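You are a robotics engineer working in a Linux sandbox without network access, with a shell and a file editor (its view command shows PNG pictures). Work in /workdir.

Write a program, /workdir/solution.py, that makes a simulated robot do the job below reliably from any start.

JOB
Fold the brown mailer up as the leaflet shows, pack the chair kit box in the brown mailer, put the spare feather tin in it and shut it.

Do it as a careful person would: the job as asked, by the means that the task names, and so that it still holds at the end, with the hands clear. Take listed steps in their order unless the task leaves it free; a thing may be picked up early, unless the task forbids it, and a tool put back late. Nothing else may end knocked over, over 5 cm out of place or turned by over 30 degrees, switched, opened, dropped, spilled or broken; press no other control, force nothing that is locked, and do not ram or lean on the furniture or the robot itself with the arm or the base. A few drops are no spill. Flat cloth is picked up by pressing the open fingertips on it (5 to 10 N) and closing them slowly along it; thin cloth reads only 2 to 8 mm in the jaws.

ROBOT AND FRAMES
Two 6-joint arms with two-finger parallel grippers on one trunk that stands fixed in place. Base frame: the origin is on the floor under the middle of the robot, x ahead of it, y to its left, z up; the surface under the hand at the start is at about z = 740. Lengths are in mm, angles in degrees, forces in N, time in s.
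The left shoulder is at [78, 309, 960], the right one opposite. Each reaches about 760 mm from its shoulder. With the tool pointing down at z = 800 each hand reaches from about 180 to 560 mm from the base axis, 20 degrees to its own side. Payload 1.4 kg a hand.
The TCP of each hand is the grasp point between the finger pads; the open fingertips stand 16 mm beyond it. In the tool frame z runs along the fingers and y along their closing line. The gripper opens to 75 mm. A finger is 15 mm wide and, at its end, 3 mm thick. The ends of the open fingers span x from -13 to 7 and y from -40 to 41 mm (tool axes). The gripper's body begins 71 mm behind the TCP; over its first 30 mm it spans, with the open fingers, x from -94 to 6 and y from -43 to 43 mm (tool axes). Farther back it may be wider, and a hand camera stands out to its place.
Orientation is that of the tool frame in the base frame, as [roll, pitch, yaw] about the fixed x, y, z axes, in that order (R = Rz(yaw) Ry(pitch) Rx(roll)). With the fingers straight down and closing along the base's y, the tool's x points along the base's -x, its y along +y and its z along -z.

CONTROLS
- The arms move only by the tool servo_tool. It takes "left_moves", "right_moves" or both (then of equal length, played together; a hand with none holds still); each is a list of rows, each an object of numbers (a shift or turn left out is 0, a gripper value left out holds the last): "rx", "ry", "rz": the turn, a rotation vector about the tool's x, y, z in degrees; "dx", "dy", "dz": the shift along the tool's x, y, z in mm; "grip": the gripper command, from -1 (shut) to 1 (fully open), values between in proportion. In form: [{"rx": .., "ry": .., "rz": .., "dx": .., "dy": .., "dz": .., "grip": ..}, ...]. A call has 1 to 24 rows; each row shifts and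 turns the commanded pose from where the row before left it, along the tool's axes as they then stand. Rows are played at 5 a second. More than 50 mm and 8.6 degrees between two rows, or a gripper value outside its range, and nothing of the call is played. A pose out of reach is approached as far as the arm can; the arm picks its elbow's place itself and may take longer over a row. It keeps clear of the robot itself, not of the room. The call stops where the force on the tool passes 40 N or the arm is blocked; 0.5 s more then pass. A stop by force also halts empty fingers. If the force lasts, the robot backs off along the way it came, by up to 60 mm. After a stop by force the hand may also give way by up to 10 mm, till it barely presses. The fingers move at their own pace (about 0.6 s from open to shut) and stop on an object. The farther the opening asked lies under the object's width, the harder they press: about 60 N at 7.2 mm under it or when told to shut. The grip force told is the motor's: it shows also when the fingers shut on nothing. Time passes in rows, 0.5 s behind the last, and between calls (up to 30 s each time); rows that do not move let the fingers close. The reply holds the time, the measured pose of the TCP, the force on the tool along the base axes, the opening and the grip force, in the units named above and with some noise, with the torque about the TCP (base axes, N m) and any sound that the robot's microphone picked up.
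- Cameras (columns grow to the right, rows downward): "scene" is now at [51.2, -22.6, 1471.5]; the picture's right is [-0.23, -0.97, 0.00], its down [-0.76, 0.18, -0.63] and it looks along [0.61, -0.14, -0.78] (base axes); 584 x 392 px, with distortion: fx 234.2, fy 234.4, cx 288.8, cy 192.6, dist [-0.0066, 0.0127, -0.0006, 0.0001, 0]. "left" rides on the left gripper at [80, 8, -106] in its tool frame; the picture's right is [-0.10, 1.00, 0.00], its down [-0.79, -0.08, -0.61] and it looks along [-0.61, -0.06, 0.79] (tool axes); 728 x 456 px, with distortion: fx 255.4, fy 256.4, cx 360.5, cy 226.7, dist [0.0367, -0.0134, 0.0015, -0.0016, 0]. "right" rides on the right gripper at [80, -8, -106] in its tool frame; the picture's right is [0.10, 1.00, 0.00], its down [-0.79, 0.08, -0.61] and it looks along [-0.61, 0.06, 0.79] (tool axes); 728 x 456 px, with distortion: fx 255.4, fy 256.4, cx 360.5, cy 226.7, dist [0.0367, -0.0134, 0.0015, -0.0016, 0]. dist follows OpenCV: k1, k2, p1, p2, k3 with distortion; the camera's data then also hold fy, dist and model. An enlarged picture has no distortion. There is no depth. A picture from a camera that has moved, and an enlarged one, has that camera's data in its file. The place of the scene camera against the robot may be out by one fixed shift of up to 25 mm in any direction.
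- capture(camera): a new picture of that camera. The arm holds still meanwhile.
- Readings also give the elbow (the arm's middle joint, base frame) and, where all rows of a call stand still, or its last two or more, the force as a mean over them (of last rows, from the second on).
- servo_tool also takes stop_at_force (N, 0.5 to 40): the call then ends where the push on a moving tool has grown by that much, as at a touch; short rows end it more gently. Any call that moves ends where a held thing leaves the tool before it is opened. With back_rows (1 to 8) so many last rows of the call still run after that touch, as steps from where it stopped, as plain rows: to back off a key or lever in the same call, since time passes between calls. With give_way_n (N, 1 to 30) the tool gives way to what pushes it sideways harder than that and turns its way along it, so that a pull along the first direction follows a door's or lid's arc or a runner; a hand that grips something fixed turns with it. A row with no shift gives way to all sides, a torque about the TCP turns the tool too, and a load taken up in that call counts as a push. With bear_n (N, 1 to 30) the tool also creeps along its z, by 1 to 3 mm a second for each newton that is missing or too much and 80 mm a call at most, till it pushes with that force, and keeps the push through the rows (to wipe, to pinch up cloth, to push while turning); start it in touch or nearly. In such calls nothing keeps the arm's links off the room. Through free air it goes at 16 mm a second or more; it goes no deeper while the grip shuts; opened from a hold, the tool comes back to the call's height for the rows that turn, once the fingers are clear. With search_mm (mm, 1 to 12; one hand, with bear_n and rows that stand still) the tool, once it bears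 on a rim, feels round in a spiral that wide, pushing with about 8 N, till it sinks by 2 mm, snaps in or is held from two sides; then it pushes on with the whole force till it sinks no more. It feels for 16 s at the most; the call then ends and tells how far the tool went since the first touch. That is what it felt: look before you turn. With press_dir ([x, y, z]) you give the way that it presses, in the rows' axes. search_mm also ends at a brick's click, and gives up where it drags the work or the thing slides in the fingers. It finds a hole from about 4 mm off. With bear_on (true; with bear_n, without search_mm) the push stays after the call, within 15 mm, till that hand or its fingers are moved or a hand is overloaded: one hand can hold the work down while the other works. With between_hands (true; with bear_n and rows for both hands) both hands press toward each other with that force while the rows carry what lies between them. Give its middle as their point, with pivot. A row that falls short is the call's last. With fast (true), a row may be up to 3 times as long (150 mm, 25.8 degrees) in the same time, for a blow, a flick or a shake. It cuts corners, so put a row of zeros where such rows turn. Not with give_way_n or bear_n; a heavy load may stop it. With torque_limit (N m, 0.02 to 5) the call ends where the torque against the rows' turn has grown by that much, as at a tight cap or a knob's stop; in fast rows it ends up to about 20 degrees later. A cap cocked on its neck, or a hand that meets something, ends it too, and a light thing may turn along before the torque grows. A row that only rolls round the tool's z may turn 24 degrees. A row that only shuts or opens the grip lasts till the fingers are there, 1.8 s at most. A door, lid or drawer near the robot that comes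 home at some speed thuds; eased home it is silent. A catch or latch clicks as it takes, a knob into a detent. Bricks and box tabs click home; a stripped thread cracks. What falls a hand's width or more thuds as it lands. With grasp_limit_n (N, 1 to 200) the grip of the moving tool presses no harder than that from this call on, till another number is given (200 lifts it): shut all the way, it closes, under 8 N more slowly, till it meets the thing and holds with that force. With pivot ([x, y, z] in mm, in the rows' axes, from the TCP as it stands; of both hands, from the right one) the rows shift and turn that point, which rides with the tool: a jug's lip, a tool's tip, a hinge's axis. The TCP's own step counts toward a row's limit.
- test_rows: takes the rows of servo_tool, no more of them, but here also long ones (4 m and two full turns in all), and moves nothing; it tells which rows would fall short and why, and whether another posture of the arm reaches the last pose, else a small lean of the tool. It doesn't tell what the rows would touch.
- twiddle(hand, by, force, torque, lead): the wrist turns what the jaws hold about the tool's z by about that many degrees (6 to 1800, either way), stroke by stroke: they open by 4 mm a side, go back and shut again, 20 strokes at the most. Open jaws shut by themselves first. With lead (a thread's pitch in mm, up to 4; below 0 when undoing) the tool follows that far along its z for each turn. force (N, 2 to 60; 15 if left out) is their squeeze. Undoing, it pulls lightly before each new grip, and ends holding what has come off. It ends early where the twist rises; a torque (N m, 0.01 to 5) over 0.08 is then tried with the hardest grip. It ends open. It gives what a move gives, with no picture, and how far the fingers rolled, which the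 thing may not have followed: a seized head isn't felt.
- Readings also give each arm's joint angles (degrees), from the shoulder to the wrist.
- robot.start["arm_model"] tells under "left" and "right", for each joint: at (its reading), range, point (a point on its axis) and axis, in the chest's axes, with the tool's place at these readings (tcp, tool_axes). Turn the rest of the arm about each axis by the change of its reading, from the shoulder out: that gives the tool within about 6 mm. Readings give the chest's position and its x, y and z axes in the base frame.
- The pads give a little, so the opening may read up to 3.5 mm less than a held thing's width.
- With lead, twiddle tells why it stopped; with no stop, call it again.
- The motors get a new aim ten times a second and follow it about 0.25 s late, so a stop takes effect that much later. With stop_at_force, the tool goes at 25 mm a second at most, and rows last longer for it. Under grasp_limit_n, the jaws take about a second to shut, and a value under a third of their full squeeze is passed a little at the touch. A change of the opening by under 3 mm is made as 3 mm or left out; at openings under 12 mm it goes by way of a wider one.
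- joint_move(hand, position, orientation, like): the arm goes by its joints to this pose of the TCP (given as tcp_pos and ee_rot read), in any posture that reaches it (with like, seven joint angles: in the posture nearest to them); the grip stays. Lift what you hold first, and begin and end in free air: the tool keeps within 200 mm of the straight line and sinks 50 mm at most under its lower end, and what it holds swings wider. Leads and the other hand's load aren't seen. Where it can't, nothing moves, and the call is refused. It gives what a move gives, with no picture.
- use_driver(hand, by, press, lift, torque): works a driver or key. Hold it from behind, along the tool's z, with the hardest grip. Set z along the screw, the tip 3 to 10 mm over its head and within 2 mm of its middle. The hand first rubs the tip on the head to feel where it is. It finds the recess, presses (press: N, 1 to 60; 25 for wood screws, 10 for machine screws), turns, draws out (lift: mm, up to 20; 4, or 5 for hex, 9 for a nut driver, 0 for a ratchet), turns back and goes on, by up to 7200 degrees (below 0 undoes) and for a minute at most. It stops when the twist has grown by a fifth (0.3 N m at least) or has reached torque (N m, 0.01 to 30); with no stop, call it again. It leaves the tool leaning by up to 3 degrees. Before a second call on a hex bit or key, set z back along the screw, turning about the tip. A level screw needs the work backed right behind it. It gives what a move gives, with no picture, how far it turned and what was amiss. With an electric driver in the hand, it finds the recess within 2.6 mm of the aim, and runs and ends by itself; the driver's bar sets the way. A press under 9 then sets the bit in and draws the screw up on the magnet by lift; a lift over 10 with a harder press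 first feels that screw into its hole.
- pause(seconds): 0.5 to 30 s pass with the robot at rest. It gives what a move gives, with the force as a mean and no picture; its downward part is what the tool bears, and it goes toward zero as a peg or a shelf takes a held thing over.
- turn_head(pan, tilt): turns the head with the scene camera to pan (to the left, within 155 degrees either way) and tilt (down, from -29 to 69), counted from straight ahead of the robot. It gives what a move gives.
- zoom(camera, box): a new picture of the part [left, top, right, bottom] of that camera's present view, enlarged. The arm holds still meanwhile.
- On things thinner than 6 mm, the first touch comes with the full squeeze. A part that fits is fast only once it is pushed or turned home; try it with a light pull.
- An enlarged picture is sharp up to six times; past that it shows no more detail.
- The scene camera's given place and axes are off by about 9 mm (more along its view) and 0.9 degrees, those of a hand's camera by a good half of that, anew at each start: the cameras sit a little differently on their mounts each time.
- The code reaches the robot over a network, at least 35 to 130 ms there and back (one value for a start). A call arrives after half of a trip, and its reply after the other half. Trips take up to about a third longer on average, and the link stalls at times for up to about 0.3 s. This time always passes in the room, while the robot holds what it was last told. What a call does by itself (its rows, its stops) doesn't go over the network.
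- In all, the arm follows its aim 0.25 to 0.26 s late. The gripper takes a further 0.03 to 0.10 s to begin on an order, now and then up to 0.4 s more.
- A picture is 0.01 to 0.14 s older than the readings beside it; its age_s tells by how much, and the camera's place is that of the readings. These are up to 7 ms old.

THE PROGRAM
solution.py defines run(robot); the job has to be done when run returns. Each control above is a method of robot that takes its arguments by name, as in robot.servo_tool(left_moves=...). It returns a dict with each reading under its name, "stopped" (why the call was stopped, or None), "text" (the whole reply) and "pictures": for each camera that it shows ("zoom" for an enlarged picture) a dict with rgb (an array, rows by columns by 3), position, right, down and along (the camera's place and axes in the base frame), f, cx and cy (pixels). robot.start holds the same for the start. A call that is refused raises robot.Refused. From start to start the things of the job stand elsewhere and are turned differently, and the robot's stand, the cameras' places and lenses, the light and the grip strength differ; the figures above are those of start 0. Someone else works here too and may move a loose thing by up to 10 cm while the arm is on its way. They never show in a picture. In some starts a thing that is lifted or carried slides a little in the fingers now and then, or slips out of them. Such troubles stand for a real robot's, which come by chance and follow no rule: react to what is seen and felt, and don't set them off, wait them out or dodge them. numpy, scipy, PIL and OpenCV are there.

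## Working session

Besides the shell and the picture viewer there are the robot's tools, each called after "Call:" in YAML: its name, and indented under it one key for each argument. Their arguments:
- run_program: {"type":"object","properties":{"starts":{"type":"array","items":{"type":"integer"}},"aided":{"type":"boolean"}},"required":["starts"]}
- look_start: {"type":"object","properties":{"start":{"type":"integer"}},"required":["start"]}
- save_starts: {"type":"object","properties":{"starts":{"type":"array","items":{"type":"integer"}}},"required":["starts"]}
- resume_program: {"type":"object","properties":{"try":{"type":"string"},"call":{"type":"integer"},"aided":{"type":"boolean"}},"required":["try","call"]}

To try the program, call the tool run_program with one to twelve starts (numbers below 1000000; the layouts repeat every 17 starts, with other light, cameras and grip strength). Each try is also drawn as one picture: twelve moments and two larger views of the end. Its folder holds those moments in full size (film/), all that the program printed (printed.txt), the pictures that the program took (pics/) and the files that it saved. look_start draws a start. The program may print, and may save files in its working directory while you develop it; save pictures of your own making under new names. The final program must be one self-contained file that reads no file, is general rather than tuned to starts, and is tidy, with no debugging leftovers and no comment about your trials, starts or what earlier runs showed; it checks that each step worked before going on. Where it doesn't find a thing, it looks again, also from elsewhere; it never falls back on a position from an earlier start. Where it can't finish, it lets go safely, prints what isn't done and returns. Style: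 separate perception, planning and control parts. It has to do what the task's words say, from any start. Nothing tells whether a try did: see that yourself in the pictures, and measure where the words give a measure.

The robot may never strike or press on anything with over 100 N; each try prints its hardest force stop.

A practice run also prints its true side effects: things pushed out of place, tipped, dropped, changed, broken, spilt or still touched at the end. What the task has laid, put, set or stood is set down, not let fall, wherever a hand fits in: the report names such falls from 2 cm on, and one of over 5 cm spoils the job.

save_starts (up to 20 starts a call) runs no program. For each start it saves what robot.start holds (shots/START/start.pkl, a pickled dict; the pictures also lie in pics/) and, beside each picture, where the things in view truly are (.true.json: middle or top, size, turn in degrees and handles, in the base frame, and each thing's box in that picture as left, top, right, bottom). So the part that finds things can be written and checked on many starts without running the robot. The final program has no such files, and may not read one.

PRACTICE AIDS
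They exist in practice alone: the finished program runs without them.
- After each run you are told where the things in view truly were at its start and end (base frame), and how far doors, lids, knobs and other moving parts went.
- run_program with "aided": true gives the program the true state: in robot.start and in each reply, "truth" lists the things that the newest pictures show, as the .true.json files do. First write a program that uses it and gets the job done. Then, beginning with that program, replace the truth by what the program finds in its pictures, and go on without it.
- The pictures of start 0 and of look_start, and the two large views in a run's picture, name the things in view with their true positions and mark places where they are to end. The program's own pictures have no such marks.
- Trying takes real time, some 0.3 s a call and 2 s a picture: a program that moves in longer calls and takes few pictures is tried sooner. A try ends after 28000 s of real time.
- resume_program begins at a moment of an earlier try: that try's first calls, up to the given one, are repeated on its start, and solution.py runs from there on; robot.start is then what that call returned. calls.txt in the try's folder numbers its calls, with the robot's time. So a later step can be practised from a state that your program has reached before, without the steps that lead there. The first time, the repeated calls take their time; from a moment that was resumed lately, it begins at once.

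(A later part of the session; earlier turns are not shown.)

Call:
run_program:
  starts: [170,171,172,173,174,175,176,177,178,179,180,181]
  aided: false

```text
start 170: the program ran to its end; ended at 883 s after 355 calls; force stops 0; side effects: none; picture: runs/130_start170/film.png
truly, at the start (base frame, mm): brown mailer middle [408.0, -193.0, 741.0], turned -100.0 degrees; chair kit box middle [512.0, 184.0, 751.0], turned -18.0 degrees; brown mailer inside top [412.0, -193.0, 743.0], turned -100.0 degrees; spare feather tin middle [347.0, 88.0, 749.0], turned -21.0 degrees; brown mailer front wall middle [326.0, -178.0, 741.0], turned to 0.0 degrees (shut 90.0, open 0.0); brown mailer right front ear middle [306.0, -299.0, 741.0], turned to -0.0 degrees (shut 90.0, open 0.0); brown mailer right outer wall middle [384.0, -327.0, 741.0], turned to -0.0 degrees (shut 90.0, open 0.0); brown mailer right wall top middle [378.0, -362.0, 741.0], turned to -0.0 degrees (shut 90.0, open 0.0); brown mailer right inner wall middle [372.0, -396.0, 741.0], turned to -0.0 degrees (shut 90.0, open 0.0); brown mailer back wall middle [491.0, -208.0, 741.0], turned to -0.0 degrees (shut 90.0, open 0.0); brown mailer right back ear middle [468.0, -328.0, 741.0], turned to 0.0 degrees (shut 90.0, open 0.0); brown mailer left front ear middle [349.0, -58.0, 741.0], turned to -0.0 degrees (shut 90.0, open 0.0); brown mailer left outer wall middle [433.0, -59.0, 741.0], turned to -0.0 degrees (shut 90.0, open 0.0); brown mailer left wall top middle [439.0, -24.0, 741.0], turned to -0.0 degrees (shut 90.0, open 0.0); brown mailer left back ear middle [511.0, -87.0, 741.0], turned to 0.0 degrees (shut 90.0, open 0.0); brown mailer right lid wing middle [552.0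, -336.0, 741.0], turned to 0.0 degrees (shut 90.0, open 0.0)
truly, at the end (base frame, mm): brown mailer middle [354.0, -71.0, 741.0], turned -73.0 degrees; spare feather tin middle [334.0, -18.0, 752.0], turned -33.0 degrees; brown mailer right wall top middle [383.0, -167.0, 807.0], turned to 86.2 degrees (shut 90.0, open 0.0)
truly, parts that move: brown mailer front wall turns from 90 (shut) to 0 (open) degrees: 0 at the start, 0 to 131.5 on the way, 89.2 at the end; brown mailer right front ear turns from 90 (shut) to 0 (open) degrees: -0 at the start, -0 to 152.4 on the way, 89.4 at the end; brown mailer right outer wall turns from 90 (shut) to 0 (open) degrees: -0 at the start, -0 to 90.4 on the way, 89.6 at the end; brown mailer right wall top turns from 90 (shut) to 0 (open) degrees: -0 at the start, -0.1 to 98.1 on the way, 86.2 at the end; brown mailer right inner wall turns from 90 (shut) to 0 (open) degrees: -0 at the start, -0 to 109.4 on the way, 93.1 at the end; brown mailer back wall turns from 90 (shut) to 0 (open) degrees: -0 at the start, -0.2 to 158.9 on the way, 91.2 at the end; brown mailer right back ear turns from 90 (shut) to 0 (open) degrees: 0 at the start, -64.7 to 144.7 on the way, 89.4 at the end; brown mailer left front ear turns from 90 (shut) to 0 (open) degrees: -0 at the start, -0.1 to 150.8 on the way, 89.4 at the end
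The mailer is folded, packed and shut.

start 171: the program ran to its end; ended at 864 s after 352 calls; force stops 0; side effects: none; picture: runs/130_start171/film.png
truly, at the start (base frame, mm): brown mailer middle [457.0, -191.0, 741.0], turned -156.0 degrees; chair kit box middle [481.0, 236.0, 751.0], turned 123.0 degrees; brown mailer inside top [458.0, -195.0, 743.0], turned -156.0 degrees; spare feather tin middle [430.0, 114.0, 749.0], turned -138.0 degrees; brown mailer right lid wing middle [419.0, -390.0, 741.0], turned to 0.0 degrees (shut 90.0, open 0.0); brown mailer right back ear middle [378.0, -317.0, 741.0], turned to 0.0 degrees (shut 90.0, open 0.0); brown mailer right inner wall middle [268.0, -276.0, 741.0], turned to -0.0 degrees (shut 90.0, open 0.0); brown mailer tuck flap middle [557.0, -415.0, 741.0], turned to -0.0 degrees (shut 90.0, open 0.0); brown mailer right wall top middle [300.0, -261.0, 741.0], turned to -0.0 degrees (shut 90.0, open 0.0); brown mailer lid middle [525.0, -343.0, 741.0], turned to -0.0 degrees (shut 90.0, open 0.0); brown mailer right outer wall middle [332.0, -247.0, 741.0], turned to -0.0 degrees (shut 90.0, open 0.0); brown mailer back wall middle [491.0, -268.0, 741.0], turned to -0.0 degrees (shut 90.0, open 0.0); brown mailer right front ear middle [311.0, -166.0, 741.0], turned to -0.0 degrees (shut 90.0, open 0.0); mailer leaflet middle [669.0, 198.0, 873.0], turned -94.0 degrees
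truly, at the end (base frame, mm): brown mailer middle [364.0, -72.0, 741.0], turned -75.0 degrees; spare feather tin middle [350.0, -20.0, 752.0], turned -154.0 degrees; brown mailer right wall top middle [390.0, -168.0, 807.0], turned to 90.1 degrees (shut 90.0, open 0.0)
truly, parts that move: brown mailer right lid wing turns from 90 (shut) to 0 (open) degrees: 0 at the start, 0 to 168.6 on the way, 97.7 at the end; brown mailer right back ear turns from 90 (shut) to 0 (open) degrees: 0 at the start, -66.1 to 150.4 on the way, 89.4 at the end; brown mailer right inner wall turns from 90 (shut) to 0 (open) degrees: -0 at the start, -0 to 109.4 on the way, 89.1 at the end; brown mailer tuck flap turns from 90 (shut) to 0 (open) degrees: -0 at the start, -0 to 126.3 on the way, 88.1 at the end; brown mailer right wall top turns from 90 (shut) to 0 (open) degrees: -0 at the start, -0 to 98 on the way, 90.1 at the end; brown mailer lid turns from 90 (shut) to 0 (open) degrees: -0 at the start, -48 to 91.5 on the way, 91.5 at the end; brown mailer right outer wall turns from 90 (shut) to 0 (open) degrees: -0 at the start, -0 to 90.4 on the way, 89.6 at the end; brown mailer back wall turns from 90 (shut) to 0 (open) degrees: -0 at the start, -0.1 to 159.4 on the way, 91.2 at the end
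The mailer is folded, packed and shut.

start 172: the program ran to its end; ended at 1111 s after 418 calls; force stops 1, the hardest at 40 N; side effects: none; picture: runs/130_start172/film.png
truly, at the start (base frame, mm): brown mailer middle [306.0, -139.0, 741.0], turned -99.0 degrees; chair kit box middle [374.0, 238.0, 751.0], turned 49.0 degrees; brown mailer inside top [310.0, -140.0, 743.0], turned -99.0 degrees; spare feather tin middle [234.0, 107.0, 749.0], turned 80.0 degrees; brown mailer left inner wall middle [338.0, 65.0, 741.0], turned to 0.0 degrees (shut 90.0, open 0.0); brown mailer back wall middle [389.0, -152.0, 741.0], turned to -0.0 degrees (shut 90.0, open 0.0); brown mailer right back ear middle [369.0, -273.0, 742.0], turned to 0.0 degrees (shut 90.0, open 0.0); brown mailer left wall top middle [332.0, 31.0, 741.0], turned to 0.0 degrees (shut 90.0, open 0.0); brown mailer right outer wall middle [285.0, -273.0, 741.0], turned to -0.0 degrees (shut 90.0, open 0.0); brown mailer left outer wall middle [327.0, -5.0, 741.0], turned to 0.0 degrees (shut 90.0, open 0.0); brown mailer right wall top middle [280.0, -309.0, 741.0], turned to 0.0 degrees (shut 90.0, open 0.0); brown mailer left front ear middle [243.0, -5.0, 741.0], turned to -0.0 degrees (shut 90.0, open 0.0); brown mailer lid middle [471.0, -165.0, 741.0], turned to -0.0 degrees (shut 90.0, open 0.0); brown mailer right lid wing middle [452.0, -279.0, 741.0], turned to 0.0 degrees (shut 90.0, open 0.0); brown mailer front wall middle [223.0, -126.0, 741.0], turned to -0.0 degrees (shut 90.0, open 0.0); brown mailer right front ear middle [206.0, -247.0, 742.0], turned to 0.0 degrees (shut 90.0, open 0.0)
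truly, at the end (base frame, mm): brown mailer middle [358.0, -66.0, 741.0], turned -72.0 degrees; spare feather tin middle [338.0, -13.0, 752.0], turned 125.0 degrees; brown mailer right wall top middle [389.0, -161.0, 807.0], turned to 89.2 degrees (shut 90.0, open 0.0)
truly, parts that move: brown mailer left inner wall turns from 90 (shut) to 0 (open) degrees: 0 at the start, -0.1 to 110.4 on the way, 86.6 at the end; brown mailer back wall turns from 90 (shut) to 0 (open) degrees: -0 at the start, -0.1 to 160.4 on the way, 91.2 at the end; brown mailer right back ear turns from 90 (shut) to 0 (open) degrees: 0 at the start, -70.6 to 151.2 on the way, 89.4 at the end; brown mailer left wall top turns from 90 (shut) to 0 (open) degrees: 0 at the start, -0.1 to 98.9 on the way, 92.8 at the end; brown mailer right outer wall turns from 90 (shut) to 0 (open) degrees: -0 at the start, -0 to 90.4 on the way, 89.6 at the end; brown mailer left outer wall turns from 90 (shut) to 0 (open) degrees: 0 at the start, -0.1 to 90.4 on the way, 89.6 at the end; brown mailer right wall top turns from 90 (shut) to 0 (open) degrees: 0 at the start, 0 to 97.8 on the way, 89.2 at the end; brown mailer left front ear turns from 90 (shut) to 0 (open) degrees: -0 at the start, -0 to 144 on the way, 89.4 at the end
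Trouble in the step "fold the front wall up": the right hand was stopped: stopped in row 16 (right hand): the force on the tool passed its limit at 40 N (the readings are from after the stop); the commanded pose is now the measured one
Trouble in the step "shut the lid": the mailer does not look as expected
Giving up: the mailer does not look as expected
The mailer is folded, packed and shut.

start 173: the program ran to its end; ended at 835 s after 339 calls; force stops 0; side effects: none; picture: runs/130_start173/film.png
truly, at the start (base frame, mm): brown mailer middle [274.0, -166.0, 741.0], turned -85.0 degrees; chair kit box middle [263.0, 306.0, 751.0], turned 100.0 degrees; brown mailer inside top [278.0, -165.0, 743.0], turned -85.0 degrees; spare feather tin middle [278.0, 143.0, 749.0], turned -159.0 degrees; brown mailer left inner wall middle [255.0, 40.0, 741.0], turned to -0.0 degrees (shut 90.0, open 0.0); brown mailer left wall top middle [259.0, 6.0, 741.0], turned to -0.0 degrees (shut 90.0, open 0.0); brown mailer left outer wall middle [262.0, -30.0, 741.0], turned to -0.0 degrees (shut 90.0, open 0.0); brown mailer front wall middle [190.0, -173.0, 741.0], turned to 0.0 degrees (shut 90.0, open 0.0); brown mailer left front ear middle [181.0, -51.0, 741.0], turned to -0.0 degrees (shut 90.0, open 0.0); brown mailer left back ear middle [345.0, -36.0, 741.0], turned to 0.0 degrees (shut 90.0, open 0.0); brown mailer back wall middle [358.0, -158.0, 741.0], turned to -0.0 degrees (shut 90.0, open 0.0); brown mailer left lid wing middle [429.0, -36.0, 741.0], turned to 0.0 degrees (shut 90.0, open 0.0); mailer leaflet middle [566.0, 278.0, 873.0], turned -93.0 degrees; brown mailer right front ear middle [203.0, -295.0, 741.0], turned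 to -0.0 degrees (shut 90.0, open 0.0); brown mailer right outer wall middle [286.0, -301.0, 741.0], turned to -0.0 degrees (shut 90.0, open 0.0); brown mailer lid middle [440.0, -151.0, 741.0], turned to -0.0 degrees (shut 90.0, open 0.0)
truly, at the end (base frame, mm): brown mailer middle [359.0, -68.0, 741.0], turned -73.0 degrees; chair kit box middle [365.0, -89.0, 754.0], turned 107.0 degrees; spare feather tin middle [340.0, -11.0, 752.0], turned -143.0 degrees; brown mailer right front ear middle [361.0, -172.0, 773.0], turned to 89.4 degrees (shut 90.0, open 0.0); brown mailer right wall top middle [389.0, -163.0, 807.0], turned to 86.7 degrees (shut 90.0, open 0.0); brown mailer right outer wall middle [390.0, -166.0, 774.0], turned to 89.6 degrees (shut 90.0, open 0.0)
truly, parts that move: brown mailer left inner wall turns from 90 (shut) to 0 (open) degrees: -0 at the start, -0.1 to 111.5 on the way, 90.8 at the end; brown mailer left wall top turns from 90 (shut) to 0 (open) degrees: -0 at the start, -0.1 to 99.6 on the way, 88.5 at the end; brown mailer left outer wall turns from 90 (shut) to 0 (open) degrees: -0 at the start, -0.1 to 90.4 on the way, 89.6 at the end; brown mailer front wall turns from 90 (shut) to 0 (open) degrees: 0 at the start, 0 to 130.7 on the way, 89.2 at the end; brown mailer left front ear turns from 90 (shut) to 0 (open) degrees: -0 at the start, -0 to 152.5 on the way, 89.4 at the end; brown mailer left back ear turns from 90 (shut) to 0 (open) degrees: 0 at the start, -69.5 to 144.1 on the way, 89.5 at the end; brown mailer back wall turns from 90 (shut) to 0 (open) degrees: -0 at the start, -0.1 to 160 on the way, 91.2 at the end; brown mailer left lid wing turns from 90 (shut) to 0 (open) degrees: 0 at the start, 0 to 172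 on the way, 98.8 at the end
The mailer is folded, packed and shut.

start 174: the program ran to its end; ended at 1025 s after 377 calls; force stops 0; side effects: none; picture: runs/130_start174/film.png
truly, at the start (base frame, mm): brown mailer middle [350.0, -184.0, 741.0], turned -112.0 degrees; chair kit box middle [295.0, 55.0, 751.0], turned 150.0 degrees; brown mailer inside top [353.0, -185.0, 743.0], turned -112.0 degrees; spare feather tin middle [256.0, 201.0, 749.0], turned 142.0 degrees; brown mailer left front ear middle [318.0, -39.0, 741.0], turned to -0.0 degrees (shut 90.0, open 0.0); brown mailer front wall middle [272.0, -153.0, 741.0], turned to 0.0 degrees (shut 90.0, open 0.0); brown mailer left wall top middle [413.0, -24.0, 741.0], turned to -0.0 degrees (shut 90.0, open 0.0); brown mailer left inner wall middle [426.0, 9.0, 741.0], turned to -0.0 degrees (shut 90.0, open 0.0); brown mailer left outer wall middle [400.0, -57.0, 741.0], turned to -0.0 degrees (shut 90.0, open 0.0); brown mailer right front ear middle [228.0, -267.0, 741.0], turned to -0.0 degrees (shut 90.0, open 0.0); brown mailer right outer wall middle [299.0, -310.0, 741.0], turned to -0.0 degrees (shut 90.0, open 0.0); brown mailer back wall middle [428.0, -215.0, 741.0], turned to -0.0 degrees (shut 90.0, open 0.0); brown mailer right wall top middle [286.0, -343.0, 741.0], turned to -0.0 degrees (shut 90.0, open 0.0); brown mailer right back ear middle [381.0, -328.0, 741.0], turned to 0.0 degrees (shut 90.0, open 0.0); brown mailer left back ear middle [472.0, -100.0, 741.0], turned to 0.0 degrees (shut 90.0, open 0.0); brown mailer right inner wall middle [273.0, -376.0, 741.0], turned to -0.0 degrees (shut 90.0, open 0.0)
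truly, at the end (base frame, mm): brown mailer middle [357.0, -66.0, 741.0], turned -74.0 degrees; chair kit box middle [362.0, -91.0, 754.0], turned 106.0 degrees; spare feather tin middle [339.0, -14.0, 752.0], turned -174.0 degrees; brown mailer right wall top middle [385.0, -162.0, 806.0], turned to 90.7 degrees (shut 90.0, open 0.0); brown mailer right outer wall middle [386.0, -165.0, 774.0], turned to 89.6 degrees (shut 90.0, open 0.0); brown mailer right inner wall middle [384.0, -158.0, 775.0], turned to 88.6 degrees (shut 90.0, open 0.0)
truly, parts that move: brown mailer left front ear turns from 90 (shut) to 0 (open) degrees: -0 at the start, -3.1 to 145.5 on the way, 89.4 at the end; brown mailer front wall turns from 90 (shut) to 0 (open) degrees: 0 at the start, 0 to 137 on the way, 89.2 at the end; brown mailer left wall top turns from 90 (shut) to 0 (open) degrees: -0 at the start, -0 to 99.3 on the way, 93.2 at the end; brown mailer left inner wall turns from 90 (shut) to 0 (open) degrees: -0 at the start, -0 to 110.8 on the way, 86.2 at the end; brown mailer left outer wall turns from 90 (shut) to 0 (open) degrees: -0 at the start, -0.2 to 90.4 on the way, 89.6 at the end; brown mailer right front ear turns from 90 (shut) to 0 (open) degrees: -0 at the start, -3.1 to 151 on the way, 89.4 at the end; brown mailer right outer wall turns from 90 (shut) to 0 (open) degrees: -0 at the start, -0 to 90.4 on the way, 89.6 at the end; brown mailer back wall turns from 90 (shut) to 0 (open) degrees: -0 at the start, -0.2 to 160.4 on the way, 91.2 at the end
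Trouble in the step "shut the lid": the mailer does not look as expected
Giving up: the mailer does not look as expected
The mailer is folded, packed and shut.

start 175: the program ran to its end; ended at 1047 s after 395 calls; force stops 1, the hardest at 40 N; side effects: none; picture: runs/130_start175/film.png
truly, at the start (base frame, mm): brown mailer middle [333.0, -86.0, 741.0], turned -104.0 degrees; chair kit box middle [415.0, 236.0, 751.0], turned 153.0 degrees; brown mailer inside top [337.0, -87.0, 743.0], turned -104.0 degrees; spare feather tin middle [224.0, 109.0, 749.0], turned 68.0 degrees; brown mailer front wall middle [252.0, -66.0, 741.0], turned to 0.0 degrees (shut 90.0, open 0.0); brown mailer left inner wall middle [384.0, 114.0, 741.0], turned to -0.0 degrees (shut 90.0, open 0.0); brown mailer left wall top middle [375.0, 81.0, 741.0], turned to -0.0 degrees (shut 90.0, open 0.0); brown mailer right front ear middle [223.0, -185.0, 741.0], turned to -0.0 degrees (shut 90.0, open 0.0); brown mailer right outer wall middle [300.0, -218.0, 741.0], turned to -0.0 degrees (shut 90.0, open 0.0); brown mailer left outer wall middle [366.0, 46.0, 741.0], turned to -0.0 degrees (shut 90.0, open 0.0); brown mailer left front ear middle [283.0, 53.0, 741.0], turned to -0.0 degrees (shut 90.0, open 0.0); brown mailer back wall middle [415.0, -107.0, 741.0], turned to -0.0 degrees (shut 90.0, open 0.0); brown mailer right wall top middle [291.0, -253.0, 741.0], turned to -0.0 degrees (shut 90.0, open 0.0); brown mailer right back ear middle [383.0, -225.0, 741.0], turned to 0.0 degrees (shut 90.0, open 0.0); brown mailer right inner wall middle [282.0, -287.0, 741.0], turned to -0.0 degrees (shut 90.0, open 0.0); brown mailer left back ear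 middle [443.0, 13.0, 741.0], turned to 0.0 degrees (shut 90.0, open 0.0)
truly, at the end (base frame, mm): brown mailer middle [368.0, -64.0, 741.0], turned -72.0 degrees; spare feather tin middle [347.0, -13.0, 752.0], turned 85.0 degrees; brown mailer right wall top middle [399.0, -159.0, 806.0], turned to 90.4 degrees (shut 90.0, open 0.0); mailer leaflet middle [597.0, 348.0, 873.0], turned -90.0 degrees; brown mailer right outer wall middle [400.0, -162.0, 774.0], turned to 89.6 degrees (shut 90.0, open 0.0)
truly, parts that move: brown mailer front wall turns from 90 (shut) to 0 (open) degrees: 0 at the start, 0 to 137.3 on the way, 89.2 at the end; brown mailer left inner wall turns from 90 (shut) to 0 (open) degrees: -0 at the start, -0.1 to 110 on the way, 85.7 at the end; brown mailer left wall top turns from 90 (shut) to 0 (open) degrees: -0 at the start, -0.1 to 99.3 on the way, 93.7 at the end; brown mailer right front ear turns from 90 (shut) to 0 (open) degrees: -0 at the start, -3.5 to 150.1 on the way, 89.4 at the end; brown mailer right outer wall turns from 90 (shut) to 0 (open) degrees: -0 at the start, -0 to 90.4 on the way, 89.6 at the end; brown mailer left outer wall turns from 90 (shut) to 0 (open) degrees: -0 at the start, -0.1 to 90.4 on the way, 89.6 at the end; brown mailer left front ear turns from 90 (shut) to 0 (open) degrees: -0 at the start, -3.5 to 147.7 on the way, 89.4 at the end; brown mailer back wall turns from 90 (shut) to 0 (open) degrees: -0 at the start, -0.1 to 156.4 on the way, 91.2 at the end
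Trouble in the step "fold the front wall up": the right hand was stopped: stopped in row 24 (right hand): the force on the tool passed its limit at 40 N (the readings are from after the stop); the commanded pose is now the measured one
Trouble in the step "shut the lid": the mailer does not look as expected
Giving up: the mailer does not look as expected
The mailer is folded, packed and shut.

start 176: the program ran to its end; ended at 971 s after 379 calls; force stops 1, the hardest at 40 N; side effects: none; picture: runs/130_start176/film.png
truly, at the start (base frame, mm): brown mailer middle [439.0, -318.0, 741.0], turned -112.0 degrees; chair kit box middle [381.0, 185.0, 751.0], turned 158.0 degrees; brown mailer inside top [442.0, -320.0, 743.0], turned -112.0 degrees; spare feather tin middle [475.0, -39.0, 749.0], turned -115.0 degrees; brown mailer right front ear middle [316.0, -401.0, 741.0], turned to -0.0 degrees (shut 90.0, open 0.0); brown mailer front wall middle [361.0, -287.0, 741.0], turned to 0.0 degrees (shut 90.0, open 0.0); brown mailer right outer wall middle [388.0, -444.0, 741.0], turned to -0.0 degrees (shut 90.0, open 0.0); brown mailer right wall top middle [374.0, -478.0, 741.0], turned to -0.0 degrees (shut 90.0, open 0.0); brown mailer right inner wall middle [361.0, -510.0, 741.0], turned to -0.0 degrees (shut 90.0, open 0.0); brown mailer right back ear middle [469.0, -463.0, 741.0], turned to 0.0 degrees (shut 90.0, open 0.0); brown mailer back wall middle [517.0, -350.0, 741.0], turned to -0.0 degrees (shut 90.0, open 0.0); brown mailer left front ear middle [408.0, -174.0, 741.0], turned to -0.0 degrees (shut 90.0, open 0.0); brown mailer left outer wall middle [489.0, -192.0, 741.0], turned to -0.0 degrees (shut 90.0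, open 0.0); brown mailer right lid wing middle [549.0, -488.0, 741.0], turned to 0.0 degrees (shut 90.0, open 0.0); brown mailer left wall top middle [503.0, -159.0, 741.0], turned to -0.0 degrees (shut 90.0, open 0.0); brown mailer left back ear middle [561.0, -235.0, 741.0], turned to 0.0 degrees (shut 90.0, open 0.0)
truly, at the end (base frame, mm): brown mailer middle [367.0, -74.0, 741.0], turned -75.0 degrees; spare feather tin middle [350.0, -19.0, 752.0], turned -127.0 degrees; brown mailer right wall top middle [393.0, -171.0, 806.0], turned to 91.0 degrees (shut 90.0, open 0.0)
truly, parts that move: brown mailer right front ear turns from 90 (shut) to 0 (open) degrees: -0 at the start, -0 to 152.1 on the way, 89.4 at the end; brown mailer front wall turns from 90 (shut) to 0 (open) degrees: 0 at the start, 0 to 131.2 on the way, 89.2 at the end; brown mailer right outer wall turns from 90 (shut) to 0 (open) degrees: -0 at the start, -0 to 90.4 on the way, 89.6 at the end; brown mailer right wall top turns from 90 (shut) to 0 (open) degrees: -0 at the start, -0.1 to 97.9 on the way, 91 at the end; brown mailer right inner wall turns from 90 (shut) to 0 (open) degrees: -0 at the start, -0.1 to 109.5 on the way, 88.3 at the end; brown mailer right back ear turns from 90 (shut) to 0 (open) degrees: 0 at the start, -71.8 to 147.5 on the way, 89.4 at the end; brown mailer back wall turns from 90 (shut) to 0 (open) degrees: -0 at the start, -0.1 to 160.7 on the way, 91.2 at the end; brown mailer left front ear turns from 90 (shut) to 0 (open) degrees: -0 at the start, -0 to 151.7 on the way, 89.4 at the end
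Trouble in the step "fold the front wall up": the right hand was stopped: stopped in row 23 (right hand): the force on the tool passed its limit at 40 N (the readings are from after the stop); the commanded pose is now the measured one
The mailer is folded, packed and shut.

start 177: the program ran to its end; ended at 865 s after 342 calls; force stops 0; side effects: none; picture: runs/130_start177/film.png
truly, at the start (base frame, mm): brown mailer middle [408.0, -96.0, 741.0], turned -89.0 degrees; chair kit box middle [422.0, 315.0, 751.0], turned 169.0 degrees; brown mailer inside top [412.0, -96.0, 743.0], turned -89.0 degrees; spare feather tin middle [489.0, 209.0, 749.0], turned 166.0 degrees; brown mailer front wall middle [325.0, -97.0, 741.0], turned to 0.0 degrees (shut 90.0, open 0.0); brown mailer right front ear middle [327.0, -220.0, 741.0], turned to -0.0 degrees (shut 90.0, open 0.0); brown mailer left front ear middle [325.0, 26.0, 741.0], turned to -0.0 degrees (shut 90.0, open 0.0); brown mailer right outer wall middle [410.0, -232.0, 741.0], turned to -0.0 degrees (shut 90.0, open 0.0); brown mailer left outer wall middle [407.0, 40.0, 741.0], turned to -0.0 degrees (shut 90.0, open 0.0); brown mailer back wall middle [493.0, -95.0, 741.0], turned to -0.0 degrees (shut 90.0, open 0.0); brown mailer right wall top middle [410.0, -268.0, 741.0], turned to -0.0 degrees (shut 90.0, open 0.0); brown mailer left wall top middle [407.0, 76.0, 741.0], turned to -0.0 degrees (shut 90.0, open 0.0); brown mailer right back ear middle [492.0, -218.0, 741.0], turned to 0.0 degrees (shut 90.0, open 0.0); brown mailer left back ear middle [490.0, 27.0, 741.0], turned to 0.0 degrees (shut 90.0, open 0.0); brown mailer right inner wall middle [410.0,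 -303.0, 741.0], turned to -0.0 degrees (shut 90.0, open 0.0); brown mailer left inner wall middle [407.0, 111.0, 741.0], turned to -0.0 degrees (shut 90.0, open 0.0)
truly, at the end (base frame, mm): brown mailer middle [351.0, -67.0, 741.0], turned -72.0 degrees; spare feather tin middle [332.0, -15.0, 752.0], turned 151.0 degrees; brown mailer right wall top middle [383.0, -163.0, 807.0], turned to 90.3 degrees (shut 90.0, open 0.0); brown mailer right outer wall middle [384.0, -166.0, 774.0], turned to 89.6 degrees (shut 90.0, open 0.0); brown mailer right inner wall middle [381.0, -159.0, 775.0], turned to 89.1 degrees (shut 90.0, open 0.0)
truly, parts that move: brown mailer front wall turns from 90 (shut) to 0 (open) degrees: 0 at the start, 0 to 132.3 on the way, 89.2 at the end; brown mailer right front ear turns from 90 (shut) to 0 (open) degrees: -0 at the start, -0.1 to 151.7 on the way, 89.5 at the end; brown mailer left front ear turns from 90 (shut) to 0 (open) degrees: -0 at the start, -0 to 150.9 on the way, 89.4 at the end; brown mailer right outer wall turns from 90 (shut) to 0 (open) degrees: -0 at the start, -0.2 to 90.4 on the way, 89.6 at the end; brown mailer left outer wall turns from 90 (shut) to 0 (open) degrees: -0 at the start, -0.1 to 90.4 on the way, 89.6 at the end; brown mailer back wall turns from 90 (shut) to 0 (open) degrees: -0 at the start, -0.2 to 160.3 on the way, 91.2 at the end; brown mailer right wall top turns from 90 (shut) to 0 (open) degrees: -0 at the start, -0.1 to 97.9 on the way, 90.3 at the end; brown mailer left wall top turns from 90 (shut) to 0 (open) degrees: -0 at the start, -0.1 to 97.9 on the way, 92 at the end
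The mailer is folded, packed and shut.

start 178: the program ran to its end; ended at 1057 s after 388 calls; force stops 0; side effects: none; picture: runs/130_start178/film.png
truly, at the start (base frame, mm): brown mailer middle [416.0, -217.0, 741.0], turned -58.0 degrees; chair kit box middle [488.0, 302.0, 751.0], turned 97.0 degrees; brown mailer inside top [419.0, -215.0, 743.0], turned -58.0 degrees; spare feather tin middle [362.0, 133.0, 749.0], turned -175.0 degrees; brown mailer front wall middle [345.0, -261.0, 741.0], turned to 0.0 degrees (shut 90.0, open 0.0); brown mailer left front ear middle [281.0, -157.0, 741.0], turned to -0.0 degrees (shut 90.0, open 0.0); brown mailer left outer wall middle [343.0, -102.0, 741.0], turned to -0.0 degrees (shut 90.0, open 0.0); brown mailer left wall top middle [324.0, -71.0, 741.0], turned to -0.0 degrees (shut 90.0, open 0.0); brown mailer left inner wall middle [305.0, -42.0, 741.0], turned to -0.0 degrees (shut 90.0, open 0.0); brown mailer back wall middle [487.0, -172.0, 741.0], turned to -0.0 degrees (shut 90.0, open 0.0); brown mailer left back ear middle [420.0, -69.0, 741.0], turned to 0.0 degrees (shut 90.0, open 0.0); brown mailer right front ear middle [412.0, -364.0, 741.0], turned to -0.0 degrees (shut 90.0, open 0.0); brown mailer right outer wall middle [489.0, -332.0, 741.0], turned to -0.0 degrees (shut 90.0, open 0.0); brown mailer left lid wing middle [495.0, -30.0, 741.0], turned to 0.0 degrees (shut 90.0, open 0.0); brown mailer right back ear middle [551.0, -276.0, 741.0], turned to 0.0 degrees (shut 90.0, open 0.0); brown mailer right wall top middle [508.0, -362.0, 741.0], turned to -0.0 degrees (shut 90.0, open 0.0)
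truly, at the end (base frame, mm): brown mailer middle [364.0, -74.0, 741.0], turned -74.0 degrees; spare feather tin middle [346.0, -23.0, 752.0], turned 171.0 degrees; brown mailer right wall top middle [391.0, -170.0, 806.0], turned to 90.8 degrees (shut 90.0, open 0.0); brown mailer right outer wall middle [392.0, -174.0, 774.0], turned to 89.6 degrees (shut 90.0, open 0.0); brown mailer right inner wall middle [390.0, -167.0, 775.0], turned to 88.5 degrees (shut 90.0, open 0.0)
truly, parts that move: brown mailer front wall turns from 90 (shut) to 0 (open) degrees: 0 at the start, 0 to 131.6 on the way, 89.2 at the end; brown mailer left front ear turns from 90 (shut) to 0 (open) degrees: -0 at the start, -0 to 155.9 on the way, 89.5 at the end; brown mailer left outer wall turns from 90 (shut) to 0 (open) degrees: -0 at the start, -0.1 to 90.4 on the way, 89.6 at the end; brown mailer left wall top turns from 90 (shut) to 0 (open) degrees: -0 at the start, -0.1 to 99.4 on the way, 92.8 at the end; brown mailer left inner wall turns from 90 (shut) to 0 (open) degrees: -0 at the start, -0.1 to 110.4 on the way, 86.5 at the end; brown mailer back wall turns from 90 (shut) to 0 (open) degrees: -0 at the start, -0.1 to 157.8 on the way, 91.2 at the end; brown mailer left back ear turns from 90 (shut) to 0 (open) degrees: 0 at the start, -61 to 150.3 on the way, 89.5 at the end; brown mailer right front ear turns from 90 (shut) to 0 (open) degrees: -0 at the start, -0 to 150 on the way, 89.4 at the end
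Trouble in the step "shut the lid": the mailer does not look as expected
Giving up: the mailer does not look as expected
The mailer is folded, packed and shut.

start 179: the program ran to its end; ended at 1067 s after 401 calls; force stops 1, the hardest at 40 N; side effects: none; picture: runs/130_start179/film.png
truly, at the start (base frame, mm): brown mailer middle [445.0, -173.0, 741.0], turned -97.0 degrees; chair kit box middle [432.0, 157.0, 751.0], turned 117.0 degrees; brown mailer inside top [449.0, -173.0, 743.0], turned -97.0 degrees; spare feather tin middle [301.0, 21.0, 749.0], turned 55.0 degrees; brown mailer right inner wall middle [419.0, -378.0, 741.0], turned to -0.0 degrees (shut 90.0, open 0.0); brown mailer right front ear middle [348.0, -284.0, 741.0], turned to -0.0 degrees (shut 90.0, open 0.0); brown mailer right wall top middle [423.0, -343.0, 741.0], turned to -0.0 degrees (shut 90.0, open 0.0); brown mailer right outer wall middle [428.0, -308.0, 741.0], turned to -0.0 degrees (shut 90.0, open 0.0); brown mailer right back ear middle [511.0, -305.0, 741.0], turned to 0.0 degrees (shut 90.0, open 0.0); brown mailer front wall middle [362.0, -162.0, 741.0], turned to 0.0 degrees (shut 90.0, open 0.0)
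truly, at the end (base frame, mm): brown mailer middle [355.0, -71.0, 741.0], turned -73.0 degrees; brown mailer inside top [359.0, -70.0, 743.0], turned -73.0 degrees; spare feather tin middle [337.0, -18.0, 752.0], turned 40.0 degrees; brown mailer right wall top middle [384.0, -167.0, 806.0], turned to 90.9 degrees (shut 90.0, open 0.0)
truly, parts that move: brown mailer right inner wall turns from 90 (shut) to 0 (open) degrees: -0 at the start, -0.1 to 109.9 on the way, 88.5 at the end; brown mailer right front ear turns from 90 (shut) to 0 (open) degrees: -0 at the start, -0.1 to 149.8 on the way, 89.4 at the end; brown mailer right wall top turns from 90 (shut) to 0 (open) degrees: -0 at the start, -0.1 to 98.1 on the way, 90.9 at the end; brown mailer right outer wall turns from 90 (shut) to 0 (open) degrees: -0 at the start, -0 to 90.4 on the way, 89.6 at the end; brown mailer right back ear turns from 90 (shut) to 0 (open) degrees: 0 at the start, -69.2 to 151.2 on the way, 89.4 at the end; brown mailer front wall turns from 90 (shut) to 0 (open) degrees: 0 at the start, 0 to 131.7 on the way, 89.2 at the end; brown mailer left front ear turns from 90 (shut) to 0 (open) degrees: -0 at the start, -0 to 150.5 on the way, 89.4 at the end; brown mailer left inner wall turns from 90 (shut) to 0 (open) degrees: -0 at the start, -0 to 100 on the way, 85.8 at the end
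Trouble in the step "fold the front wall up": the right hand was stopped: stopped in row 15 (right hand): the force on the tool passed its limit at 40 N (the readings are from after the stop); the commanded pose is now the measured one
Trouble in the step "shut the lid": the mailer does not look as expected
Giving up: the mailer does not look as expected
The mailer is folded, packed and shut.

start 180: the program ran to its end; ended at 858 s after 348 calls; force stops 0; side effects: none; picture: runs/130_start180/film.png
truly, at the start (base frame, mm): brown mailer middle [395.0, -289.0, 741.0], turned -76.0 degrees; chair kit box middle [488.0, 100.0, 751.0], turned 144.0 degrees; brown mailer inside top [399.0, -288.0, 743.0], turned -76.0 degrees; spare feather tin middle [385.0, 109.0, 749.0], turned 115.0 degrees; brown mailer front wall middle [314.0, -310.0, 741.0], turned to 0.0 degrees (shut 90.0, open 0.0); brown mailer left front ear middle [285.0, -191.0, 741.0], turned to -0.0 degrees (shut 90.0, open 0.0); brown mailer left outer wall middle [361.0, -158.0, 741.0], turned to -0.0 degrees (shut 90.0, open 0.0); brown mailer right front ear middle [345.0, -429.0, 741.0], turned to -0.0 degrees (shut 90.0, open 0.0); brown mailer left wall top middle [352.0, -123.0, 741.0], turned to -0.0 degrees (shut 90.0, open 0.0); brown mailer back wall middle [476.0, -269.0, 741.0], turned to -0.0 degrees (shut 90.0, open 0.0); brown mailer left inner wall middle [344.0, -89.0, 741.0], turned to -0.0 degrees (shut 90.0, open 0.0); brown mailer right outer wall middle [429.0, -421.0, 741.0], turned to -0.0 degrees (shut 90.0, open 0.0); brown mailer left back ear middle [444.0, -150.0, 741.0], turned to 0.0 degrees (shut 90.0, open 0.0); brown mailer right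 wall top middle [438.0, -456.0, 741.0], turned to -0.0 degrees (shut 90.0, open 0.0); brown mailer right back ear middle [505.0, -388.0, 741.0], turned to 0.0 degrees (shut 90.0, open 0.0); brown mailer right inner wall middle [446.0, -490.0, 741.0], turned to -0.0 degrees (shut 90.0, open 0.0)
truly, at the end (base frame, mm): brown mailer middle [367.0, -68.0, 741.0], turned -75.0 degrees; spare feather tin middle [351.0, -19.0, 752.0], turned 97.0 degrees; brown mailer right wall top middle [393.0, -165.0, 806.0], turned to 91.0 degrees (shut 90.0, open 0.0); brown mailer right outer wall middle [394.0, -168.0, 774.0], turned to 89.6 degrees (shut 90.0, open 0.0)
truly, parts that move: brown mailer front wall turns from 90 (shut) to 0 (open) degrees: 0 at the start, 0 to 126.8 on the way, 89.2 at the end; brown mailer left front ear turns from 90 (shut) to 0 (open) degrees: -0 at the start, -0 to 153.5 on the way, 89.4 at the end; brown mailer left outer wall turns from 90 (shut) to 0 (open) degrees: -0 at the start, -0.1 to 90.4 on the way, 89.6 at the end; brown mailer right front ear turns from 90 (shut) to 0 (open) degrees: -0 at the start, -0 to 154.1 on the way, 89.5 at the end; brown mailer left wall top turns from 90 (shut) to 0 (open) degrees: -0 at the start, -0.1 to 98.2 on the way, 93.4 at the end; brown mailer back wall turns from 90 (shut) to 0 (open) degrees: -0 at the start, -0.1 to 157.4 on the way, 91.2 at the end; brown mailer left inner wall turns from 90 (shut) to 0 (open) degrees: -0 at the start, -0 to 106.8 on the way, 85.9 at the end; brown mailer right outer wall turns from 90 (shut) to 0 (open) degrees: -0 at the start, -0 to 90.4 on the way, 89.6 at the end
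The mailer is folded, packed and shut.

start 181: the program ran to its end; ended at 1106 s after 452 calls; force stops 0; side effects: none; picture: runs/130_start181/film.png
truly, at the start (base frame, mm): brown mailer middle [262.0, -310.0, 741.0], turned -87.0 degrees; chair kit box middle [355.0, 214.0, 751.0], turned 178.0 degrees; brown mailer inside top [266.0, -310.0, 743.0], turned -87.0 degrees; spare feather tin middle [349.0, -26.0, 749.0], turned 124.0 degrees; brown mailer front wall middle [179.0, -314.0, 741.0], turned to 0.0 degrees (shut 90.0, open 0.0); brown mailer back wall middle [346.0, -306.0, 741.0], turned to -0.0 degrees (shut 90.0, open 0.0); brown mailer left outer wall middle [256.0, -175.0, 741.0], turned to -0.0 degrees (shut 90.0, open 0.0); brown mailer left front ear middle [174.0, -192.0, 741.0], turned to -0.0 degrees (shut 90.0, open 0.0); brown mailer left back ear middle [339.0, -184.0, 741.0], turned to 0.0 degrees (shut 90.0, open 0.0); brown mailer right outer wall middle [269.0, -446.0, 741.0], turned to -0.0 degrees (shut 90.0, open 0.0); brown mailer right front ear middle [186.0, -437.0, 741.0], turned to -0.0 degrees (shut 90.0, open 0.0); brown mailer left wall top middle [254.0, -139.0, 741.0], turned to -0.0 degrees (shut 90.0, open 0.0); brown mailer right back ear middle [350.0, -429.0, 741.0], turned to 0.0 degrees (shut 90.0, open 0.0); brown mailer lid middle [428.0, -303.0, 741.0], turned to -0.0 degrees (shut 90.0, open 0.0); brown mailer right wall top middle [270.0, -482.0, 741.0], turned to -0.0 degrees (shut 90.0, open 0.0); mailer leaflet middle [539.0, 155.0, 873.0], turned -90.0 degrees
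truly, at the end (base frame, mm): brown mailer middle [348.0, -67.0, 741.0], turned -71.0 degrees; chair kit box middle [355.0, -93.0, 754.0], turned 108.0 degrees; spare feather tin middle [329.0, -18.0, 752.0], turned 143.0 degrees; brown mailer right front ear middle [353.0, -172.0, 773.0], turned to 89.4 degrees (shut 90.0, open 0.0); brown mailer right wall top middle [381.0, -162.0, 807.0], turned to 89.7 degrees (shut 90.0, open 0.0)
truly, parts that move: brown mailer front wall turns from 90 (shut) to 0 (open) degrees: 0 at the start, 0 to 131.5 on the way, 89.2 at the end; brown mailer back wall turns from 90 (shut) to 0 (open) degrees: -0 at the start, -0 to 157.3 on the way, 91.2 at the end; brown mailer left outer wall turns from 90 (shut) to 0 (open) degrees: -0 at the start, -0.1 to 90.4 on the way, 89.6 at the end; brown mailer left front ear turns from 90 (shut) to 0 (open) degrees: -0 at the start, -0.1 to 151.9 on the way, 89.4 at the end; brown mailer left back ear turns from 90 (shut) to 0 (open) degrees: 0 at the start, -60.2 to 143.6 on the way, 89.5 at the end; brown mailer right outer wall turns from 90 (shut) to 0 (open) degrees: -0 at the start, -0 to 90.4 on the way, 89.6 at the end; brown mailer right front ear turns from 90 (shut) to 0 (open) degrees: -0 at the start, -0 to 152.1 on the way, 89.4 at the end; brown mailer left wall top turns from 90 (shut) to 0 (open) degrees: -0 at the start, -0.1 to 98.7 on the way, 91.2 at the end
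Trouble in the step "fold the back wall up": the left hand fell short
Trouble in the step "fold the left wing in": the left hand fell short
The mailer is folded, packed and shut.
```

View /workdir/runs/130_start172/film.png

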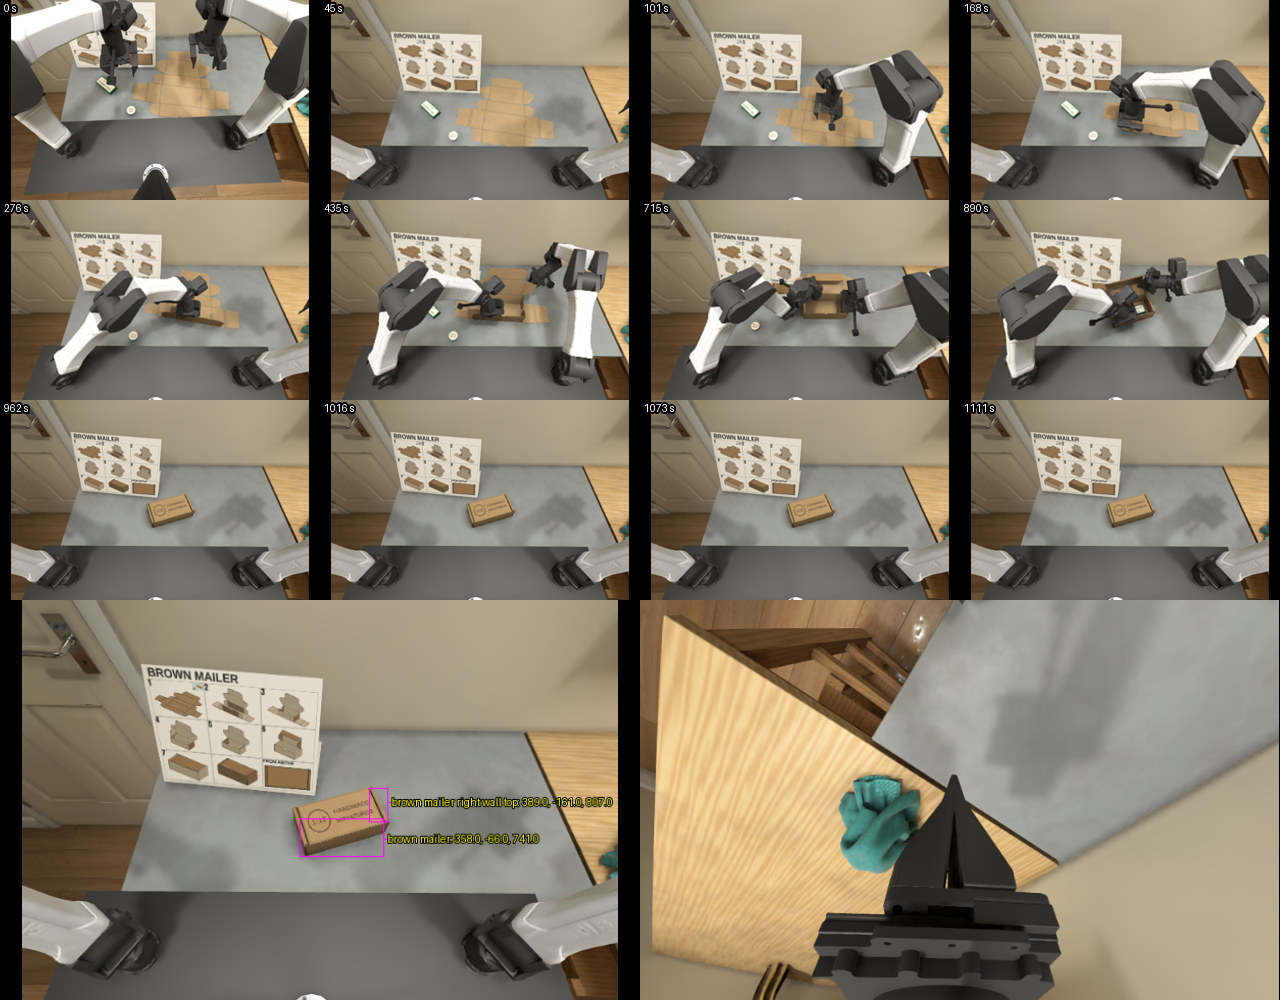

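```bash
cd /workdir; cat src/b_zeyes.py; ls runs/130_start172 runs/130_start172/pics | tail -20
```

```text
GOOD_FIT, POOR_FIT = 0.3, 0.18


class Eyes:
    """Takes the pictures and keeps what they tell about the room, the goods and the mailer.

    The world frame is set by the blank as the scene camera first sees it; the hands are calibrated against it.
    """

    def __init__(self, robot, rig):
        self.robot, self.rig = robot, rig
        self.mounts = {hand: chain(inverse(rig.pose(hand)), camera_pose(robot.start['pictures'][hand])) for hand in SIDE}
        self.fix, self.wide, self.room = WORLD, None, None
        self.spot, self.angles, self.packed = None, {}, {}

    def scene_view(self, reply):
        picture, = reply['pictures'].values()
        return View(picture, chain(self.fix, camera_pose(picture))).balance(TABLE_MIDDLE)

    def overview(self):
        self.wide = self.scene_view(self.robot.capture(camera='scene'))
        return self.wide

    def close_up(self, points):
        pixels, size = self.wide.project(points.reshape(-1, 3)), vec(*self.wide.light.shape[::-1])
        half = size / 2 * np.clip((np.ptp(pixels, axis=0) / size).max() + 0.05, 0.3, 1)
        middle = np.clip((pixels.min(0) + pixels.max(0)) / 2, half, size - half)
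        return self.scene_view(self.robot.zoom(camera='scene', box=np.r_[middle - half, middle + half].tolist()))

    def hand_view(self, hand):
        """A hand camera's picture, and the joint readings that go with it."""
        picture = self.robot.capture(camera=hand)['pictures'][hand]
        q = solve(hand, chain(camera_pose(picture), inverse(self.mounts[hand])))
        return View(picture, self.rig.calibrations[hand].camera(q, self.mounts[hand])), q

    def survey(self, pan, tilt):
        """Finds the blank, corrects the scene camera's pose by it, and finds the rest of the room."""
        self.robot.turn_head(pan=pan, tilt=tilt)
        self.fix = WORLD
        spot, fit = spot_blank(self.overview())
        if fit < 0.3:
            raise Trouble('the blank was not found')
        view = self.close_up(apply(on_table(spot), card_points({})))
        seen = camera_from_blank(view, spot)[0]
        yaw = rvec(view.pose[1] @ seen[1].T)[2]
        gauge = (view.pose[0] - rot(Z, yaw) @ seen[0]) * [1, 1, 0], rot(Z, yaw)
        self.spot = vec(*chain(gauge, on_table(spot))[0][:2], spot[2] + yaw)
        self.fix = chain(chain(gauge, seen), inverse(view.pose))
        self.wide.pose = chain(self.fix, self.wide.pose)
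        leaflet, fit = spot_leaflet(self.wide)
        if fit < 1.2:
            raise Trouble('the leaflet was not found')
        self.room = Room(spot_table(self.wide, self.spot, leaflet), leaflet)
        if self.look_at_goods(SIZES):
            raise Trouble('the kit box or the tin was not found')

    def shift_world(self, shift):
        room, move = self.room, (shift, np.eye(3))
        self.fix, self.wide.pose, self.spot = chain(move, self.fix), chain(move, self.wide.pose), self.spot + shift
        room.table, room.leaflet = room.table + shift[:2], room.leaflet + shift
        room.goods = {name: spot + shift for name, spot in room.goods.items()}

    def sighting(self, hand):
        """Where the flat blank shows a hand's camera to be."""
        view, q = self.hand_view(hand)
        found, fit = spot_blank(view.balance(TABLE_MIDDLE), self.spot)
        if fit < 0.16:
            raise Trouble('the blank is not in view')
        view.pose = chain(chain(on_table(self.spot), inverse(on_table(found))), view.pose)
        return Sighting(q, self.mounts[hand], *camera_from_blank(view, self.spot))

    def look(self, loose=None, guesses=({},), reach=12, spring=0, hidden=False):
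        """Follows the mailer and its hinges, beginning with each guess at what has changed.

        Loose tells how far single hinges may be off, spring how far all that a touch can move. A poor fit at the old
        place counts only if the mailer is mostly hidden by an arm, or is not found anywhere else.
        """
        def slack(shape):
            usual = {name: degrees for name, degrees in springy(shape, spring or 8).items() if spring or name in ('back', 'lid')}
            return {**usual, **(loose or {})}
        evidence = partial(Evidence, hiding=self.rig.in_sight(), table_corner=self.room.table)
        shapes, tracks = [{**self.angles, **guess} for guess in guesses], []
        for search in (None, (110, 20), (280, 60)):
            spot = track_mailer(evidence(self.overview()), self.spot, shapes[0], {}, search).spot if search else self.spot
            picture = evidence(self.close_up(apply(on_table(spot), np.vstack([card_points(shape) for shape in shapes]))))
            tracks.append(max((track_mailer(picture, spot, shape, slack(shape), (reach, 2 + reach / 6)) for shape in shapes),
                              key=lambda track: track.score))
            if tracks[-1].fit > GOOD_FIT or hidden and tracks[0].fit > POOR_FIT:
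                break
        best = tracks[-1] if tracks[-1].fit > GOOD_FIT else tracks[0]
        if best.fit <= POOR_FIT:
            raise Trouble('the mailer does not look as expected')
        self.spot, self.angles = best.spot, settled(best.angles)

    def in_mailer(self, spot):
        return (spot - self.spot) @ rot(Z, self.spot[2])

    def look_at_goods(self, names):
        """Finds these goods, on the table or in the mailer; gives the names of those that are not to be seen."""
        room, missing = self.room, []
        area = room.table + [0, 400], room.table + TABLE_SIZE
        view = self.close_up(mesh(*zip(*area), [TABLE_Z]))

        def misleading(name, points):
            """The leaflet, and for the tin also the kit box's label."""
            x, y, _ = np.moveaxis(apply(inverse(on_table(room.leaflet)), points), -1, 0)
            ruled_out = (x > 0) & (y > -220 - 0.3 * x)
            if name == 'tin' and 'kit' not in missing:
                middle, yaw = self.good_place('kit')
                ruled_out |= box_gap(((points - middle) @ rot(Z, yaw))[..., :2], KIT_SIZE[:2] / 2) < -3
            return ruled_out
        for name in sorted(names):
            spot, fit = spot_good(view, name, area, ignore=partial(misleading, name))
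            u, v, _ = self.in_mailer(spot)
            if fit < 0.5:
                missing.append(name)
            elif is_locked(self.angles, 1) and abs(u) < 45 and abs(v) < 90:
                self.packed[name] = self.in_mailer(spot_good(view, name, (spot[:2] - 5, spot[:2] + 5), CARD)[0])
                del room.goods[name]
            else:
                room.goods[name] = spot
        return missing

    def good_place(self, name):
        """The middle of a good's underside and the good's turn, in the world."""
        if name in self.packed:
            return apply(on_table(self.spot), vec(*self.packed[name][:2], CARD))[0], self.spot[2] + self.packed[name][2]
        return on_table(self.room.goods[name])[0], self.room.goods[name][2]

    def good_near(self, view, name, point, reach):
        """The spot of a good whose underside should be at that point, or None."""
        spot, fit = spot_good(view, name, (point[:2] - reach, point[:2] + reach), point[2] - TABLE_Z)
        return spot if fit > 0.3 else None
462_zoom.json
462_zoom.png
463_scene.json
463_scene.png
464_zoom.json
464_zoom.png
465_scene.json
465_scene.png
466_zoom.json
466_zoom.png
467_zoom.json
467_zoom.png
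468_scene.json
468_scene.png
469_zoom.json
469_zoom.png
470_scene.json
470_scene.png
471_zoom.json
471_zoom.png
```

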